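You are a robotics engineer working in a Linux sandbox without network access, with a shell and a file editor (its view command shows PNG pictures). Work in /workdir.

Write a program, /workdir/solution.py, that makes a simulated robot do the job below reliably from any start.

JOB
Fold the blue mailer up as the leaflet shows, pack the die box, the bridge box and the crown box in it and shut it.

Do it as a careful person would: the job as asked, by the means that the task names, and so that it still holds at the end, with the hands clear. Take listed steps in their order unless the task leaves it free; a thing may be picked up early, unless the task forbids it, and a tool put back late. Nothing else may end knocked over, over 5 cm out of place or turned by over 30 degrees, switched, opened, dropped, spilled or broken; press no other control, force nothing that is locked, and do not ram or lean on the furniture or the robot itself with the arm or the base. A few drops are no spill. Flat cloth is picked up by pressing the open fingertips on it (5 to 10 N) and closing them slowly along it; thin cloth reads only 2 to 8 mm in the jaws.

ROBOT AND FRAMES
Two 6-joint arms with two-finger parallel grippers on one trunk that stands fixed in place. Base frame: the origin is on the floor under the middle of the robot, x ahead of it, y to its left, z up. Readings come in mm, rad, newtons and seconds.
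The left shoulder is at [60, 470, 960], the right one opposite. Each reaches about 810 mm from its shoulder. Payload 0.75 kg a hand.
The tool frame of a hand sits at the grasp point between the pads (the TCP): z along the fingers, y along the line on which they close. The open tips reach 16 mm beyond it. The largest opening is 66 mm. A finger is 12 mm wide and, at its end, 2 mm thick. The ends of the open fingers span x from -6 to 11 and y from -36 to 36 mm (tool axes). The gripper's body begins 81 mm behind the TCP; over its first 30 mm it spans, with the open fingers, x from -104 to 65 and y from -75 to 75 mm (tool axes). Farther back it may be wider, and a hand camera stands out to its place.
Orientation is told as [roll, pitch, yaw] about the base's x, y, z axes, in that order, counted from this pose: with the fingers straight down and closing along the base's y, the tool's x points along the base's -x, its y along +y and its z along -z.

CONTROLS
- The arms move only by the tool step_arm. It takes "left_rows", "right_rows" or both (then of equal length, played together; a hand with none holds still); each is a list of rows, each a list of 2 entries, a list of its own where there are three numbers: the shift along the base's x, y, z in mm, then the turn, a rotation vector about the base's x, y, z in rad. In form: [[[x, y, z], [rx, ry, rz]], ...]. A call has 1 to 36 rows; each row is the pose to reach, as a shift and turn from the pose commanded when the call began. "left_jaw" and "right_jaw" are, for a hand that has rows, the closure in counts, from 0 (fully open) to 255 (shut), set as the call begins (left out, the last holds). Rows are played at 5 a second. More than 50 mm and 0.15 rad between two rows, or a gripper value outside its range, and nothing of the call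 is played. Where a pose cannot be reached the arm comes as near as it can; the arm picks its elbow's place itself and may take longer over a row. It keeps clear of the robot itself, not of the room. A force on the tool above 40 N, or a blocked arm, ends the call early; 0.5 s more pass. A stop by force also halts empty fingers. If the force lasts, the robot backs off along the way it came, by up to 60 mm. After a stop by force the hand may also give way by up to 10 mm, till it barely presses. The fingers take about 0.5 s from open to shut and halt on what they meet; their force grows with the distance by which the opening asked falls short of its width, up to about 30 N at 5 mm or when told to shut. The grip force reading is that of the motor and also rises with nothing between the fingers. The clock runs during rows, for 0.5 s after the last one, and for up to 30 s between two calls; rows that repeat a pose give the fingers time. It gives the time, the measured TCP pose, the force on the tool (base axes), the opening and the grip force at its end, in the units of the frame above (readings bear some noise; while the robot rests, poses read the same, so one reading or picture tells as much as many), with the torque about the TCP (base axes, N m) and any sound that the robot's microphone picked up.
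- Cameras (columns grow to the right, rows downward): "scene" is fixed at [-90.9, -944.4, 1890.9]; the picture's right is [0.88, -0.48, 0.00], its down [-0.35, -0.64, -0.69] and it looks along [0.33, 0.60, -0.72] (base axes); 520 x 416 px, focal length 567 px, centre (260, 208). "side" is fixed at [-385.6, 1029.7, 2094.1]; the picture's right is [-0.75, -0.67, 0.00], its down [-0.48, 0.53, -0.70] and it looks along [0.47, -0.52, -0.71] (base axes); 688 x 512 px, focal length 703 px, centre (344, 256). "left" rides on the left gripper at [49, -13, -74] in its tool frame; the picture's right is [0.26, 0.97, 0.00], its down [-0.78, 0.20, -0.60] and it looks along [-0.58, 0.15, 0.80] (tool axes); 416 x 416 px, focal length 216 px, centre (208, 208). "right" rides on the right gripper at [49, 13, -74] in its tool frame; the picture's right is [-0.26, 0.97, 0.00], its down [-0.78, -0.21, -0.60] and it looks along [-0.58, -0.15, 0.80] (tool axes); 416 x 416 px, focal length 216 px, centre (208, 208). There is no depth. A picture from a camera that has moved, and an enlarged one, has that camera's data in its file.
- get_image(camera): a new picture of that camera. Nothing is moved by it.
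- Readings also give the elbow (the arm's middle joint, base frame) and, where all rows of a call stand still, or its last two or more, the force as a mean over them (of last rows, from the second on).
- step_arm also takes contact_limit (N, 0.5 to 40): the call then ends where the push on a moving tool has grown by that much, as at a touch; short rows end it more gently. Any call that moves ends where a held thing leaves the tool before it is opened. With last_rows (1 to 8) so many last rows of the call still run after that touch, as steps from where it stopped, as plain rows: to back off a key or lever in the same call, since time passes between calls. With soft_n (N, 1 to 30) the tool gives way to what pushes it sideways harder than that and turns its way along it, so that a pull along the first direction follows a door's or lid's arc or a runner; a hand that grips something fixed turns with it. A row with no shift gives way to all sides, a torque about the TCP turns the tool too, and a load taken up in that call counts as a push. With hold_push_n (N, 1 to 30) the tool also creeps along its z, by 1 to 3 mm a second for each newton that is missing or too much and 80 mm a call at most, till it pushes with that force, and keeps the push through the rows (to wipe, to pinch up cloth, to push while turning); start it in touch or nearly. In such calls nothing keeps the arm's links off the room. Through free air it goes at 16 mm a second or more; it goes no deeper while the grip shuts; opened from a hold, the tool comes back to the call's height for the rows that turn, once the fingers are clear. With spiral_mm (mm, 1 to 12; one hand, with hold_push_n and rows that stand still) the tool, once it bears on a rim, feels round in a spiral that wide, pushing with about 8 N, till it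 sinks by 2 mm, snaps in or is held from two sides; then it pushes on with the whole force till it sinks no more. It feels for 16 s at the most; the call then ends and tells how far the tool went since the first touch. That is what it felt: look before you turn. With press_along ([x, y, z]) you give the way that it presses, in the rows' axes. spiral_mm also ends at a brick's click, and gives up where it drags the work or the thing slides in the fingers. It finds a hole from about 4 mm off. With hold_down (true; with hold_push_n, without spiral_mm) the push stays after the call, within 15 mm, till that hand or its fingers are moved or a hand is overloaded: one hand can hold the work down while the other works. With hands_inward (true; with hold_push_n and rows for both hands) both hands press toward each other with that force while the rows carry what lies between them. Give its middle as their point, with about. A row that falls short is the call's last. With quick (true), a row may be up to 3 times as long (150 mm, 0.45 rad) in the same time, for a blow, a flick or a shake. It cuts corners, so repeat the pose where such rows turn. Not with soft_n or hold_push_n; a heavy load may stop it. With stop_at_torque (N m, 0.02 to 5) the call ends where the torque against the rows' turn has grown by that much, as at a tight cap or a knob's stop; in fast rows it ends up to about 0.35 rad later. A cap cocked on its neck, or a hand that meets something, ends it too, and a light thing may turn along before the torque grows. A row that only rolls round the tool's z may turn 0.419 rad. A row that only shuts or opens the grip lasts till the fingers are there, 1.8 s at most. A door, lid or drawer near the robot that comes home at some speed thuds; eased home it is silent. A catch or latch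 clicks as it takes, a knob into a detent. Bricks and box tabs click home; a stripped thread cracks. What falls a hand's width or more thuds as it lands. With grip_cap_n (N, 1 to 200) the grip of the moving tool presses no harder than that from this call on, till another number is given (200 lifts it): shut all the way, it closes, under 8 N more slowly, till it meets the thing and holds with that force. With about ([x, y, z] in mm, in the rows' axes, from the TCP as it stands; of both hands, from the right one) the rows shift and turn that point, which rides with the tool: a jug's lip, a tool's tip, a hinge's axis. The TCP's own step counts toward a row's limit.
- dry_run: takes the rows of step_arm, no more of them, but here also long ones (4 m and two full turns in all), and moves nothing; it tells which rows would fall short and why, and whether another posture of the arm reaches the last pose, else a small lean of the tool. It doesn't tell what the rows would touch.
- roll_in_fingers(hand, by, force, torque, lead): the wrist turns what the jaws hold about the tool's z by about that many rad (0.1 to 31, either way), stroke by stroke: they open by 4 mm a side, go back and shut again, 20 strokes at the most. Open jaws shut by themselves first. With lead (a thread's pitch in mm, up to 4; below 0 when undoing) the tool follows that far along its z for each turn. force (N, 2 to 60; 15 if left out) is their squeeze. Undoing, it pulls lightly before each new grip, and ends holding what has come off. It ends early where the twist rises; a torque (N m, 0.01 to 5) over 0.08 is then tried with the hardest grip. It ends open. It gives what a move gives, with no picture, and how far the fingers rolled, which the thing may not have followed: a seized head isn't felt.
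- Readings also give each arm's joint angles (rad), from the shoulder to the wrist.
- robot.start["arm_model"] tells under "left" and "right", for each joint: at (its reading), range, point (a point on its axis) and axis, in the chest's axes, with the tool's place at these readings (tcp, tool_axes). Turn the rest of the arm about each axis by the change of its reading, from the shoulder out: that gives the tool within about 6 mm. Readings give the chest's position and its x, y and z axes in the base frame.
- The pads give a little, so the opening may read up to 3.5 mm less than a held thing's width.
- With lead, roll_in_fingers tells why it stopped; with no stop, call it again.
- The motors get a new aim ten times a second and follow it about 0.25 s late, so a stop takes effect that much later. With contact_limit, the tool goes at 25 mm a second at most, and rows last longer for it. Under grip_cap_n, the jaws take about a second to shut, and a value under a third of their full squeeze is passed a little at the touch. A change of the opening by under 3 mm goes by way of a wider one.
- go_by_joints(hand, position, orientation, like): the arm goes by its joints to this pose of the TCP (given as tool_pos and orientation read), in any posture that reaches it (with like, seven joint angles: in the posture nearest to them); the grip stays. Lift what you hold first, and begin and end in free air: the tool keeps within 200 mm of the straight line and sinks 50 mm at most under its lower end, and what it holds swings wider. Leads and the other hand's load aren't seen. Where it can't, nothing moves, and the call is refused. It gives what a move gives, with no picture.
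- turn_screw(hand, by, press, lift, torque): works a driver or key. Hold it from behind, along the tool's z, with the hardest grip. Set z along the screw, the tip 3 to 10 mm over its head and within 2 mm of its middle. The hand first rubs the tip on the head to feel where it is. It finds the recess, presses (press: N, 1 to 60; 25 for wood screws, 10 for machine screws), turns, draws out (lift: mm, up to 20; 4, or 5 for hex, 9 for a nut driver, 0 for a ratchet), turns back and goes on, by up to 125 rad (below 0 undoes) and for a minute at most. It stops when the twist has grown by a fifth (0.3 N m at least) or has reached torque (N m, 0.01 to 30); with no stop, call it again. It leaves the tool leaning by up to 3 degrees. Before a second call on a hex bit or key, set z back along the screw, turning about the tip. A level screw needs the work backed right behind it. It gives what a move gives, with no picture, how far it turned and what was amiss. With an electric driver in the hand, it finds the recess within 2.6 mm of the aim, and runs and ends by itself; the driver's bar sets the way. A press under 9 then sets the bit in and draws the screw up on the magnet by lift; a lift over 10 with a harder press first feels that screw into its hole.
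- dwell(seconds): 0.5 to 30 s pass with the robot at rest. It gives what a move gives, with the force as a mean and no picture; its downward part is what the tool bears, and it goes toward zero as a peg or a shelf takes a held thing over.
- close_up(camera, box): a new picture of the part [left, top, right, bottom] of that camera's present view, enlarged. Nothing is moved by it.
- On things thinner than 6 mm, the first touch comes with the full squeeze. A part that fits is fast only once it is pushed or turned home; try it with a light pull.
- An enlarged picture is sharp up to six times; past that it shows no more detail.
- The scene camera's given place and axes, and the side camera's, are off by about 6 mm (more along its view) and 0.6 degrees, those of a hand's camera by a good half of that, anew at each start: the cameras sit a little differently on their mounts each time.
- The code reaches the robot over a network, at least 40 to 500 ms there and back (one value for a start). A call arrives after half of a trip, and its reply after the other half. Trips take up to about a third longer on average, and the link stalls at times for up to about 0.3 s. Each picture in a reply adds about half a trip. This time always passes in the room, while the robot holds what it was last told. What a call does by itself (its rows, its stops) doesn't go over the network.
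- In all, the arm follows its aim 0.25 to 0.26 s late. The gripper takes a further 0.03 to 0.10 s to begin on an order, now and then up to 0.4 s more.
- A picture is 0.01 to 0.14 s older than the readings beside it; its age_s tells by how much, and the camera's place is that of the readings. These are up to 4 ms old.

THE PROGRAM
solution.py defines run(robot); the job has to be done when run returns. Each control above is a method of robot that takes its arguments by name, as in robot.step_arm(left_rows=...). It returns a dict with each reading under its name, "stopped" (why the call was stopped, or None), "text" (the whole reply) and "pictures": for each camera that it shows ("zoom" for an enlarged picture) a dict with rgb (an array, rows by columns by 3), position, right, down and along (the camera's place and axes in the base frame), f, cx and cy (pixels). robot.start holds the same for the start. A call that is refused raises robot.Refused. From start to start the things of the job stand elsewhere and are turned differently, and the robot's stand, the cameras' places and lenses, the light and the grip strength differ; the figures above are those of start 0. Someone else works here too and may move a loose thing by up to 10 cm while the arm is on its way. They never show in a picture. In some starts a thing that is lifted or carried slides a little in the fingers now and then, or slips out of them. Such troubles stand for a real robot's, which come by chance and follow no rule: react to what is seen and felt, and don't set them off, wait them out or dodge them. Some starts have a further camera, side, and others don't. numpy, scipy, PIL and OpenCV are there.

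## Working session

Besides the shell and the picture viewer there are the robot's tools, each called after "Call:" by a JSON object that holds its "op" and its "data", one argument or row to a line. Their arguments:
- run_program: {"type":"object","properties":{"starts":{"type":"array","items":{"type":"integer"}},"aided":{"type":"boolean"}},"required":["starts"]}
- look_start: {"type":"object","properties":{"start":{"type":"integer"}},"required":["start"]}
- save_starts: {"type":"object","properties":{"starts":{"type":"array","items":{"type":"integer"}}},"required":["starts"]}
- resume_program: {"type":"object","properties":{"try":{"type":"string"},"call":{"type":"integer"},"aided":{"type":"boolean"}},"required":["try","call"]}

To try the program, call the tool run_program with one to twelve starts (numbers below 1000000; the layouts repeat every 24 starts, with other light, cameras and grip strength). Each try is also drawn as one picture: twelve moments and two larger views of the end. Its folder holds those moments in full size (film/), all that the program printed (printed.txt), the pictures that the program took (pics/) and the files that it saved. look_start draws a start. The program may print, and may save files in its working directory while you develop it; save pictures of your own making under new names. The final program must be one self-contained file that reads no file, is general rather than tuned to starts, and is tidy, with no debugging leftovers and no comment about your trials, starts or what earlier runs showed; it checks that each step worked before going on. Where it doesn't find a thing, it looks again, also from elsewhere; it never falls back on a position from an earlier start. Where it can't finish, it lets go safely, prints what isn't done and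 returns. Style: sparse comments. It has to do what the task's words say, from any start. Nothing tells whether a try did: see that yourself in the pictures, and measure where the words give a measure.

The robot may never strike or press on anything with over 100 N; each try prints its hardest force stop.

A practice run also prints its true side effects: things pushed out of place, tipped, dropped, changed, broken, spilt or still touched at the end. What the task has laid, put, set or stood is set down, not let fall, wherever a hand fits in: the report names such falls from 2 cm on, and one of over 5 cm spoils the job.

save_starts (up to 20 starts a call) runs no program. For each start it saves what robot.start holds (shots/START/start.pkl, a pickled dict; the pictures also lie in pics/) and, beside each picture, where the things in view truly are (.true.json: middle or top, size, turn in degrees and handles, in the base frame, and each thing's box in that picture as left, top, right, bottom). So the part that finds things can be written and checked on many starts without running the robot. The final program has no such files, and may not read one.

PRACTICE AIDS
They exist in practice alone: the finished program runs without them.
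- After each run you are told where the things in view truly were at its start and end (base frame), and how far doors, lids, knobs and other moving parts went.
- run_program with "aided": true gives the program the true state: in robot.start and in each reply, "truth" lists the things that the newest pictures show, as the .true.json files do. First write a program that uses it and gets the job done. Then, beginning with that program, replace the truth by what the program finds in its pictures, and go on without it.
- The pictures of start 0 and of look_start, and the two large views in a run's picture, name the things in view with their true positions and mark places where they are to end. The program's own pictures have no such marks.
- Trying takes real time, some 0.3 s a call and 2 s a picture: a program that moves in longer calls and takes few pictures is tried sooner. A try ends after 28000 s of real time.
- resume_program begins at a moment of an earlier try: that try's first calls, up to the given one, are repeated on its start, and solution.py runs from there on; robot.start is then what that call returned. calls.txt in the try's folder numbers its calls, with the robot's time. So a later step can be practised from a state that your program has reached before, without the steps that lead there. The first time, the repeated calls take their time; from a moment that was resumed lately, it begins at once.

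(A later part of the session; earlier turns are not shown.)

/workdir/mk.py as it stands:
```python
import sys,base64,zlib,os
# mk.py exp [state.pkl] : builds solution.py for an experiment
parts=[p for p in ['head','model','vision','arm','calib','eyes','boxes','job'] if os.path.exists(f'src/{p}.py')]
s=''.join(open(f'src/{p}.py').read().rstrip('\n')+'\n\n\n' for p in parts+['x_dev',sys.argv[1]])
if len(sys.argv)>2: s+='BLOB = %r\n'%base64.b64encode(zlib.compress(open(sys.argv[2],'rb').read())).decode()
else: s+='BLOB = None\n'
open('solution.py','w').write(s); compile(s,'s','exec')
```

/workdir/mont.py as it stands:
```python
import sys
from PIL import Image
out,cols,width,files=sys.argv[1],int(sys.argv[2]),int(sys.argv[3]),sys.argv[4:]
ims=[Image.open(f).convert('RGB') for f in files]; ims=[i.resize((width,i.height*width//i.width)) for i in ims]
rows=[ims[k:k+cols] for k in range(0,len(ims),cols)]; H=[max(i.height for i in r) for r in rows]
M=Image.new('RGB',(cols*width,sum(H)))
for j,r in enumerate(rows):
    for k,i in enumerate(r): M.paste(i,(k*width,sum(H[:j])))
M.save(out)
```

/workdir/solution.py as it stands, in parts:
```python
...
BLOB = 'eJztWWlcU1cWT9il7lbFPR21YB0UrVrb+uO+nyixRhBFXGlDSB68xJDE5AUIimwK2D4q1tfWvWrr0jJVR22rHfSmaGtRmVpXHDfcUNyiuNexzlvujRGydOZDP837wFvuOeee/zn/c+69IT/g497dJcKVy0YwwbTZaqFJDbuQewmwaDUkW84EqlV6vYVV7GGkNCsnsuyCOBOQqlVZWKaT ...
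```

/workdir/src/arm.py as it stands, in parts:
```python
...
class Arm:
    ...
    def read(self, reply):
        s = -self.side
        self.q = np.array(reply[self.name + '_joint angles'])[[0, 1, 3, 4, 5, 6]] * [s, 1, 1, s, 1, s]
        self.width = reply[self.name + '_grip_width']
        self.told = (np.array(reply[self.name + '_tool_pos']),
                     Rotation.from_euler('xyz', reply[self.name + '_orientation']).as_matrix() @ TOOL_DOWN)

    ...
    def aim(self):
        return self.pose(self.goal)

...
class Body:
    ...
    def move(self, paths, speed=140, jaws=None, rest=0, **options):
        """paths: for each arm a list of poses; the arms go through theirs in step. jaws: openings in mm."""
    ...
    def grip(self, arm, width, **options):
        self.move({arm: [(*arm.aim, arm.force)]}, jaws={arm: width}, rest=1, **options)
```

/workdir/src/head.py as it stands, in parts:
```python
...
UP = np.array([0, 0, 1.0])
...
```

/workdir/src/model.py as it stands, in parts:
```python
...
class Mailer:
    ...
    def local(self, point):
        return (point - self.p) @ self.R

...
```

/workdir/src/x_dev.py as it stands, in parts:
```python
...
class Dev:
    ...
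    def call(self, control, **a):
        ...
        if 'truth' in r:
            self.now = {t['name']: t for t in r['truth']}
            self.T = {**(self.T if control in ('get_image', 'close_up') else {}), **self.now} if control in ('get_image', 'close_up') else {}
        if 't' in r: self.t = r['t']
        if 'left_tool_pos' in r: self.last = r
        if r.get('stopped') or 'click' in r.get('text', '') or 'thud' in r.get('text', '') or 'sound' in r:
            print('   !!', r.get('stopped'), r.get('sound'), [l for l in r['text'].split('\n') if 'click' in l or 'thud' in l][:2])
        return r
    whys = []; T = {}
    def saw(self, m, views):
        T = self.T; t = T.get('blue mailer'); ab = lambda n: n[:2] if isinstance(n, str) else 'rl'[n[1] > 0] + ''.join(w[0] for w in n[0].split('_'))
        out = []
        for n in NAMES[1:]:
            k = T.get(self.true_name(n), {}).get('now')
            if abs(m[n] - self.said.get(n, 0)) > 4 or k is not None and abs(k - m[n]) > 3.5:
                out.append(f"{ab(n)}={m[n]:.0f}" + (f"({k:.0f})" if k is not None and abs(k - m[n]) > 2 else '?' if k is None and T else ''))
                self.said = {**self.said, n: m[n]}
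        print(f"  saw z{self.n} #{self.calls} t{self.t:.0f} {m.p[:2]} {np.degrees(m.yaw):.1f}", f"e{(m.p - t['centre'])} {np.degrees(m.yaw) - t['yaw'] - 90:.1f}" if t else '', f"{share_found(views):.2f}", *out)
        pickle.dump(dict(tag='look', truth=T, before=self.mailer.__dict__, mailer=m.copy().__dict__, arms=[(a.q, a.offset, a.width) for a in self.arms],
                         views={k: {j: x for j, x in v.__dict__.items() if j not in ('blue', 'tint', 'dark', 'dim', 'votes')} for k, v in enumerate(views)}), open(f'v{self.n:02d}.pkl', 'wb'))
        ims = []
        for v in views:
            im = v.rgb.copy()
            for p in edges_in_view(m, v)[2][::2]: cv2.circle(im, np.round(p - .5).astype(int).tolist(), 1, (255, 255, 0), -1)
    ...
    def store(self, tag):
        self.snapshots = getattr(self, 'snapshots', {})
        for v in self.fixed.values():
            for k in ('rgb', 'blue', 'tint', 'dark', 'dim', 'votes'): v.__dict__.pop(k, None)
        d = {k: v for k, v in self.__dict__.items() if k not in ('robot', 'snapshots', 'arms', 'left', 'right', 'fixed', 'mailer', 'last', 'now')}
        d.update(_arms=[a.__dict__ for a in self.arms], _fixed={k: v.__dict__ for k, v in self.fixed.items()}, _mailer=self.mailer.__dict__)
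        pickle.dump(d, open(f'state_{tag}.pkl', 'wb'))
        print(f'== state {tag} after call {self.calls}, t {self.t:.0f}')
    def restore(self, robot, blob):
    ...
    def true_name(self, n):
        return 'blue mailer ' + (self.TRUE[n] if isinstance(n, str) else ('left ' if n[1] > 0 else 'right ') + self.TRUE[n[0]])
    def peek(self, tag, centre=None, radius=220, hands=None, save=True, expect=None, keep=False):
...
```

```bash
cd /workdir && head -24 runs/055_start22/printed.txt | cut -c1-170; ls runs/055_start22/*.png | tr '\n' ' '; cd runs/055_start22; python ../../mont.py ../../o.png 1 1500 z22_look.png z30_loose.png z31_squeezed.png
```

```text
     left z[-0.0, -0.26, -0.97]>[-0.0, -0.26, -0.97] x[-1.  0.  0.] other at[   0.  -135.     3.6] z[0.3, 0.29, -0.91] gap 39
   lift [372.0, 150.0, 741.0] -78.0 0 fw=68 lbe=64 lfe=78 rfe=80
 #209 t408 l at[  1.8 194.   73.4] e[ 0.2  0.3 -0.5] F[ 6. -5. -4.] w65.7
     left z[-0.0, -0.42, -0.91]>[-0.0, -0.42, -0.91] x[-1.  0.  0.] other at[   1.2 -134.8    3.6] z[0.31, 0.29, -0.91] gap 39
   lift [371.0, 149.0, 741.0] -78.0 0 fw=68 lbe=64 lfe=78 rfe=80 rwt=1
 #220 t427 l at[  1.7 196.1  79.2] e[ 0.2  0.8 -0.5] F[ 6. -4. -4.] w66.0
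     left z[-0.0, -0.57, -0.82]>[-0.0, -0.57, -0.82] x[-1.  0.  0.] other at[   1.4 -134.8    3.6] z[0.31, 0.29, -0.91] gap 39
   lift [372.0, 149.0, 742.0] -78.0 0 fw=68 lbe=64 lfe=78 liw=17 rfe=80 rwt=1
 #232 t447 l at[ -0.5 198.6  83.7] e[-0.2 -0.2 -0.8] F[ 6. -2. -4.] w65.8
     left z[-0.0, -0.17, -0.98]>[-0.0, -0.17, -0.98] x[-1.  0.  0.] other at[   1.1 -134.2    3.6] z[0.31, 0.29, -0.91] gap 38
  saw z21 #242 t466 [372.7 146.4] 11.5 e[ 0.7 -2.6  0.5] -0.5 0.87 li=52?
== state inner after call 242, t 466
       Counter({'the joints': 18})
     left z[0.0, -0.62, -0.78]>[0.0, 0.45, -0.89] x[-1. -0.  0.] other at[   0.  -135.     8.2] z[0.29, 0.58, -0.77] gap 40
hook 140 91.8
  saw z22 #258 t508 [374.4 148.3] 11.3 e[ 0.4 -1.7  0.5] -0.7 0.74 lfe=80(85) lbe=64(83) lo=45 lt=39(2) li=25(63)
== state hooked after call 258, t 508
     left z[-0.56, -0.77, -0.31]>[0.06, -0.77, -0.64] x[ 0.7 -0.6  0.4] other at[  -1.6 -136.4    8.2] z[0.29, 0.58, -0.77] gap 136
  saw z23 #271 t539 [373.8 148.6] 11.6 e[ 1.8 -1.4  0.5] -0.4 0.67 ba=75 li=10 lfe=81(85) lbe=64(83) lt=40(2) li=26(63)
== state back after call 271, t 539
     right z[0.37, 0.8, -0.47]>[0.37, 0.8, -0.47] x[-0.2 -0.4 -0.9] other at[ 76.   71.1 121.9] z[-0.06, -0.77, -0.64] gap 104
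  saw z24 #281 t566 [370.8 148.6] 11.5 e[ 1.8 -1.4 -0.5] -0.5 0.64 ba=83 lbe=64(83) lt=40(2) li=26(63) rbe=96?
== state ear after call 281, t 566
     right z[-0.0, 0.93, -0.37]>[-0.0, 0.93, -0.37] x[-0.  -0.4 -0.9] other at[ 57.3  70.8 123.2] z[0.05, -0.77, -0.64] gap 103
runs/055_start22/film.png runs/055_start22/z18_lift.png runs/055_start22/z19_lift.png runs/055_start22/z20_lift.png runs/055_start22/z21_look.png runs/055_start22/z22_look.png runs/055_start22/z23_look.png runs/055_start22/z24_look.png runs/055_start22/z25_look.png runs/055_start22/z26_roll5.png runs/055_start22/z27_roll7.png runs/055_start22/z28_roll9.png runs/055_start22/z29_rollNone.png runs/055_start22/z30_loose.png runs/055_start22/z31_squeezed.png 
```

View /workdir/o.png

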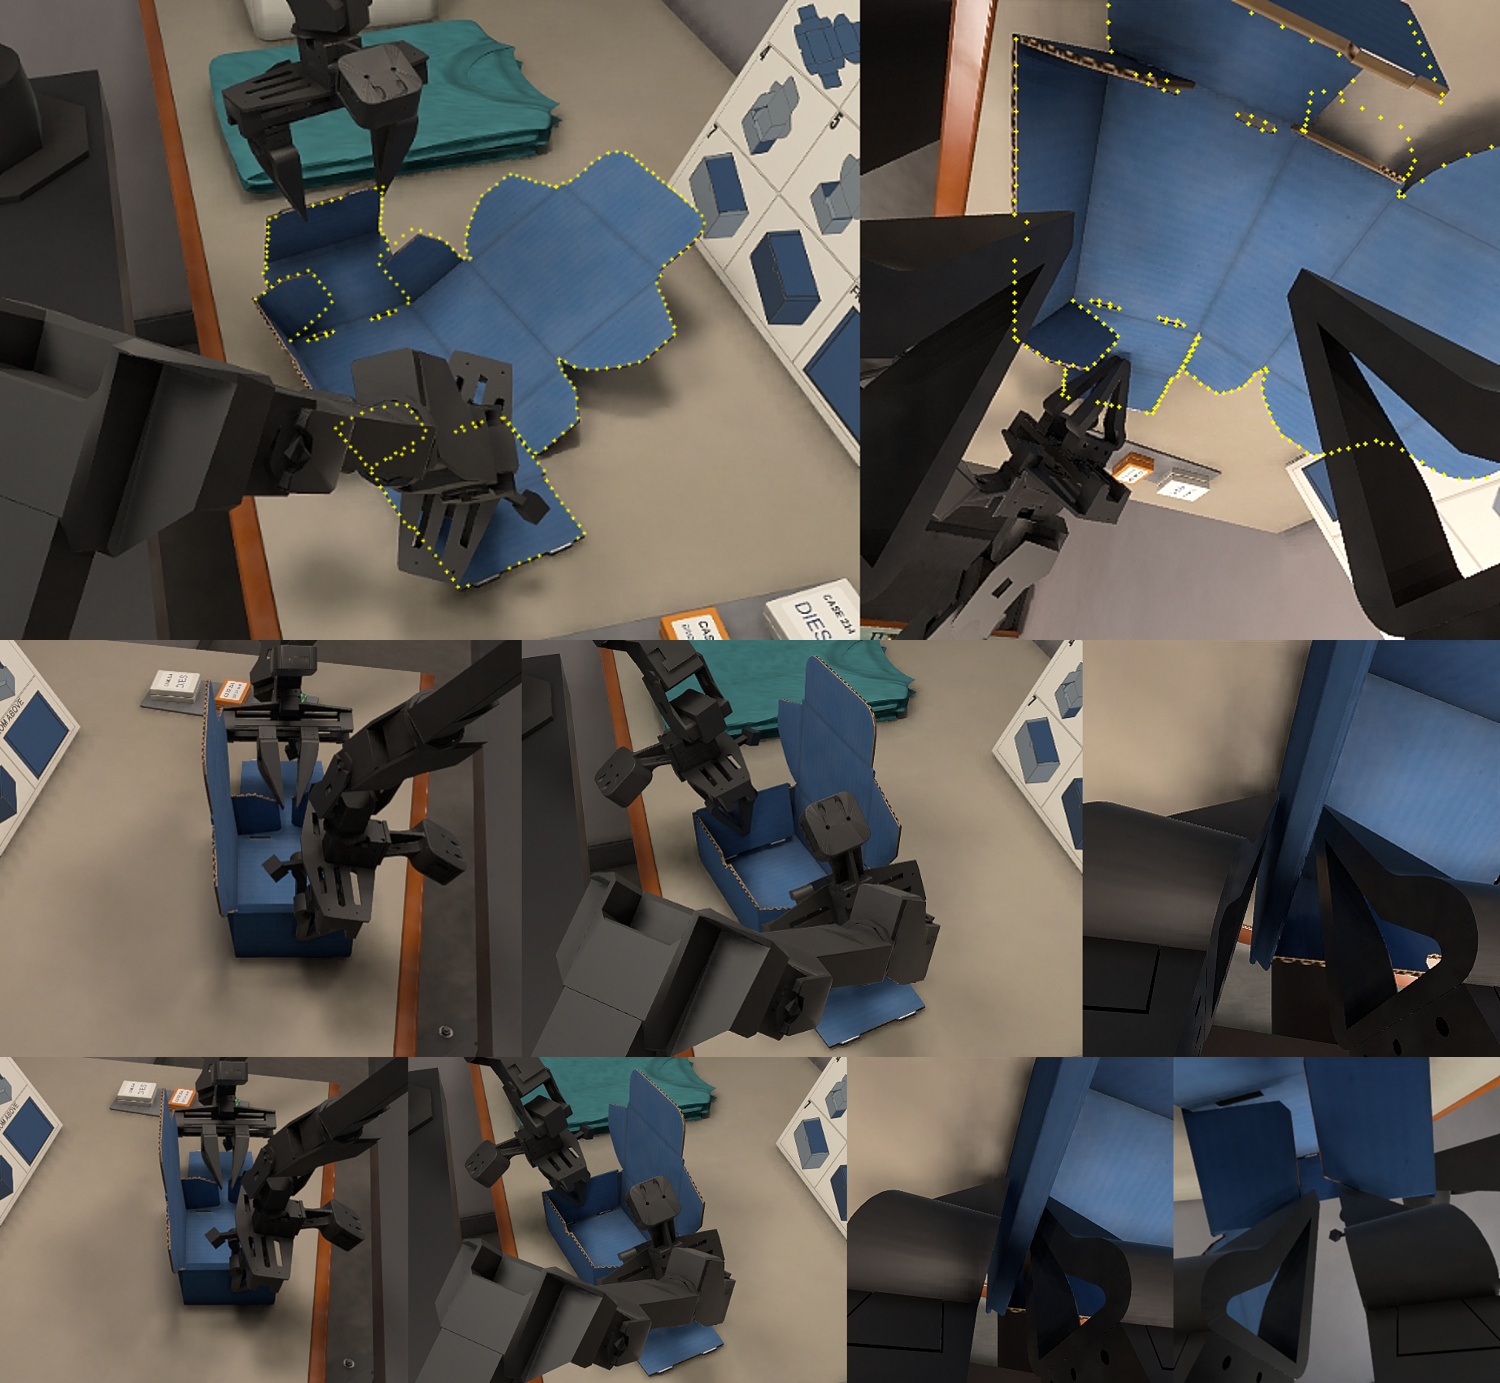

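```bash
cd /workdir
python - <<'E'
s=open('src/x_dev.py').read()
s=s.replace("    whys = []; T = {}\n","""    whys = []; T = {}
    @property
    def real(self): return type(self.robot).__name__ != 'Mock'
    def glimpse(self, tag, arm, *names):
        if not self.real: return
        self.call('get_image', camera=arm.name); now = self.now; m = self.mailer
        print(f"  {tag} #{self.calls} at{m.local(arm.p)} e{(arm.p - arm.aim[0]) @ m.R} F{np.round(np.array(self.last[arm.name + '_ft_force']) @ m.R)} w{arm.width}", now.get('blue mailer', {}).get('centre'), *[now.get(self.true_name(n), {}).get('now') for n in names])
""")
open('src/x_dev.py','w').write(s)
E
cat > src/e18.py <<'E'
class X(Dev, Folder): pass
def run(robot):
    b = X.__new__(X).restore(robot, BLOB); L, R = b.arms; o, t, i = [(k, 1) for k in ('outer', 'top', 'inner')]
    b.T = {}; g = lambda tag: b.glimpse(tag, L, o, t, i, 'front', 'back')
    p, A = L.p, L.aim[1]
    for cap in (6, 10):
        b.grip(L, 0, grip_cap_n=cap); g(f'cap{cap}')
        for f in (6, 11, 16, 21):
            b.move({L: [(p - 2 * UP, A, -f * UP)]}, speed=20, rest=2); g(f)
        if b.now.get(b.true_name(t), {}).get('now', 0) > 84: break
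        b.move({L: [(L.p, A)]}, speed=20); p = L.p
    b.move({L: [(L.p, A)]}, speed=20); b.store('pressed')
    b.grip(L, 20, grip_cap_n=200); g('open20'); b.grip(L, 36); g('open36'); b.peek('open', keep=True)
E
python mk.py e18 runs/055_start22/state_squeezed.pkl
```

```text
(no output)
```

Call:
{"op": "resume_program", "data": {
  "try": "055_start22",
  "call": 323,
  "aided": true
}}

```text
start 22: the program ran to its end; ended at 656 s after 31 calls; force stops 1, the hardest at 40 N; side effects: case mailer left inner is still touched; picture: runs/056_start22/film.png
truly, at the start (base frame, mm): blue mailer middle [374.0, 163.0, 741.0], turned -80.0 degrees; die box middle [587.0, -188.0, 755.0], turned -87.0 degrees; blue mailer inside top [378.0, 164.0, 743.0], turned -80.0 degrees; bridge box middle [502.0, -183.0, 754.0], turned -94.0 degrees; crown box middle [422.0, -178.0, 754.0], turned -100.0 degrees; blue mailer front wall middle [286.0, 148.0, 741.0], turned to 0.0 degrees (shut 90.0, open 0.0); blue mailer right front ear middle [306.0, 40.0, 741.0], turned to -0.0 degrees (shut 90.0, open 0.0); blue mailer right outer wall middle [395.0, 44.0, 741.0], turned to -0.0 degrees (shut 90.0, open 0.0); blue mailer right wall top middle [401.0, 9.0, 741.0], turned to 0.0 degrees (shut 90.0, open 0.0); blue mailer back wall middle [461.0, 179.0, 741.0], turned to 0.0 degrees (shut 90.0, open 0.0); blue mailer left front ear middle [268.0, 256.0, 741.0], turned to -0.0 degrees (shut 90.0, open 0.0); blue mailer right back ear middle [479.0, 70.0, 741.0], turned to 0.0 degrees (shut 90.0, open 0.0); blue mailer left outer wall middle [353.0, 282.0, 741.0], turned to -0.0 degrees (shut 90.0, open 0.0); blue mailer right inner wall middle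 [407.0, -26.0, 741.0], turned to 0.0 degrees (shut 90.0, open 0.0); blue mailer left wall top middle [346.0, 318.0, 741.0], turned to 0.0 degrees (shut 90.0, open 0.0); blue mailer left back ear middle [441.0, 287.0, 741.0], turned to 0.0 degrees (shut 90.0, open 0.0)
truly, at the end (base frame, mm): blue mailer middle [271.0, 204.0, 758.0], turned -76.0 degrees; die box middle [587.0, -188.0, 755.0], turned -87.0 degrees; blue mailer inside top [275.0, 205.0, 758.0], turned -76.0 degrees; bridge box middle [502.0, -183.0, 754.0], turned -94.0 degrees; crown box middle [422.0, -178.0, 754.0], turned -100.0 degrees; blue mailer left back ear middle [330.0, 309.0, 770.0], turned to 83.0 degrees (shut 90.0, open 0.0); blue mailer left lid wing middle [414.0, 344.0, 762.0], turned to 1.1 degrees (shut 90.0, open 0.0); blue mailer back wall middle [355.0, 225.0, 746.0], turned to 23.7 degrees (shut 90.0, open 0.0); blue mailer left outer wall middle [242.0, 322.0, 758.0], turned to 0.0 degrees (shut 90.0, open 0.0); blue mailer lid middle [438.0, 246.0, 762.0], turned to 6.0 degrees (shut 90.0, open 0.0); blue mailer left wall top middle [233.0, 356.0, 758.0], turned to -1.1 degrees (shut 90.0, open 0.0); blue mailer left front ear middle [218.0, 284.0, 808.0], turned to 78.3 degrees (shut 90.0, open 0.0); blue mailer left inner wall middle [225.0, 390.0, 757.0], turned to -0.8 degrees (shut 90.0, open 0.0); blue mailer right inner wall middle [318.0, 18.0, 759.0], turned to 0.3 degrees (shut 90.0, open 0.0); blue mailer tuck flap middle [518.0, 265.0, 780.0], turned to -0.0 degrees (shut 90.0, open 0.0); blue mailer right wall top middle [309.0, 52.0, 758.0], turned to 0.6 degrees (shut 90.0, open 0.0)
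truly, parts that move: blue mailer front wall turns from 90 (shut) to 0 (open) degrees: 0 at the start, 0 to 67.8 on the way, 67.6 at the end; blue mailer right front ear turns from 90 (shut) to 0 (open) degrees: -0 at the start, -0 to 80 on the way, 79.9 at the end; blue mailer right outer wall turns from 90 (shut) to 0 (open) degrees: -0 at the start, -0.1 to 0.5 on the way, 0.3 at the end; blue mailer right wall top turns from 90 (shut) to 0 (open) degrees: 0 at the start, -0.3 to 1 on the way, 0.6 at the end; blue mailer back wall turns from 90 (shut) to 0 (open) degrees: 0 at the start, 0 to 75.9 on the way, 23.7 at the end; blue mailer left front ear turns from 90 (shut) to 0 (open) degrees: -0 at the start, -0 to 78.3 on the way, 78.3 at the end; blue mailer right back ear turns from 90 (shut) to 0 (open) degrees: 0 at the start, 0 to 1.4 on the way, 1.2 at the end; blue mailer left outer wall turns from 90 (shut) to 0 (open) degrees: -0 at the start, -0.1 to 3.6 on the way, 0 at the end
  cap6 #325 at[ -1.3 100.1  23.8] e[ 4.7 15.3 -3.2] F[-0. -2.  4.] w2.3 [266.0, 141.0, 756.0] 0.7 0.2 0.3 None 29.7
  6 #327 at[ -0.1 103.2  21.7] e[ 4.4 12.  -2.3] F[ 4. -6.  3.] w2.6 [267.0, 142.0, 757.0] 0.4 -0.1 0.2 None 27.9
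  11 #329 at[  0.2 104.8  20.9] e[ 4.7 13.5 -3.1] F[ 3. -3.  5.] w2.6 [268.0, 143.0, 757.0] 0.4 -0.4 0.2 None 27.3
  16 #331 at[  0.8 107.3  18.7] e[ 5.3 16.  -5.4] F[ 4. -4.  6.] w2.9 [269.0, 144.0, 761.0] 2.5 -0.6 0.2 None 25.0
  21 #333 at[  1.2 108.3  17.6] e[ 5.7 17.1 -6.4] F[ 8. -4.  7.] w3.2 [270.0, 144.0, 762.0] 3.6 -0.6 0.2 None 23.4
  cap10 #336 at[  6.9 120.9  17. ] e[ 5.7 12.6 -0.6] F[ 3. -6. -0.] w2.5 [268.0, 162.0, 757.0] -0.1 -0.8 0.1 None 23.4
  6 #338 at[ 10.7 133.   13.8] e[ 4.  12.5 -1.3] F[ 3. -7. -1.] w2.5 [269.0, 173.0, 757.0] 0.1 -0.9 -0.1 None 19.8
  11 #340 at[  9.7 135.7  12.8] e[ 3.  15.2 -2.4] F[ 4. -5.  2.] w2.5 [269.0, 175.0, 757.0] 0.1 -0.9 -0.1 None 19.2
  16 #342 at[  9.7 137.   12.6] e[ 3.  16.5 -2.6] F[-0. -2.  4.] w2.5 [269.0, 175.0, 757.0] 0.1 -1.2 -0.1 None 18.9
  21 #344 at[ 10.2 137.   11.7] e[ 3.5 16.5 -3.4] F[ 6. -5.  6.] w2.5 [269.0, 175.0, 757.0] 0.1 -1.2 -0.1 None 17.7
== state pressed after call 346, t 649
  open20 #348 at[ 21.1 162.7  10.3] e[ 5.3 13.3 -0.6] F[ 3. -5. -4.] w19.3 [271.0, 204.0, 758.0] 0.0 -1.1 -0.8 None 23.7
  open36 #350 at[ 22.4 162.4  10.5] e[ 6.6 13.  -0.4] F[ 3. -5. -3.] w36.1 [271.0, 204.0, 758.0] 0.0 -1.1 -0.8 None 23.7
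   open [271.0, 204.0, 758.0] -76.0 17 bw=24 lbe=83 lfe=78 llw=1 lwt=-1 lid=6
```

```bash
cd /workdir && ls && wc -l src/*.py | tail -40
```

```text
cal16.pkl
cal22.pkl
cal4.pkl
dbg.py
dev.py
f1.py
fing.pkl
fmap.py
geo1.py
mk.py
mock.py
mont.py
o.png
pics
rect.py
runs
shots
solution.py
src
start0
t1.py
t10.py
t11.py
t12.py
t13.py
t14.py
t15.py
t16.py
t17.py
t18.py
t19.py
t2.py
t3.py
t4.py
t5.py
t6.py
t7.py
t8.py
t9.py
top.py
   251 src/arm.py
    79 src/calib.py
    20 src/e1.py
    33 src/e10.py
    16 src/e11.py
    26 src/e12.py
    12 src/e13.py
     8 src/e14.py
    10 src/e15.py
    15 src/e16.py
    18 src/e17.py
    13 src/e18.py
    27 src/e2.py
    17 src/e3.py
    32 src/e4.py
    28 src/e5.py
    21 src/e6.py
    11 src/e7.py
    29 src/e8.py
     9 src/e9.py
   119 src/eyes.py
    42 src/head.py
   493 src/job.py
   161 src/model.py
   264 src/vision.py
   126 src/x_dev.py
    75 src/x_lib.py
  1955 total
```

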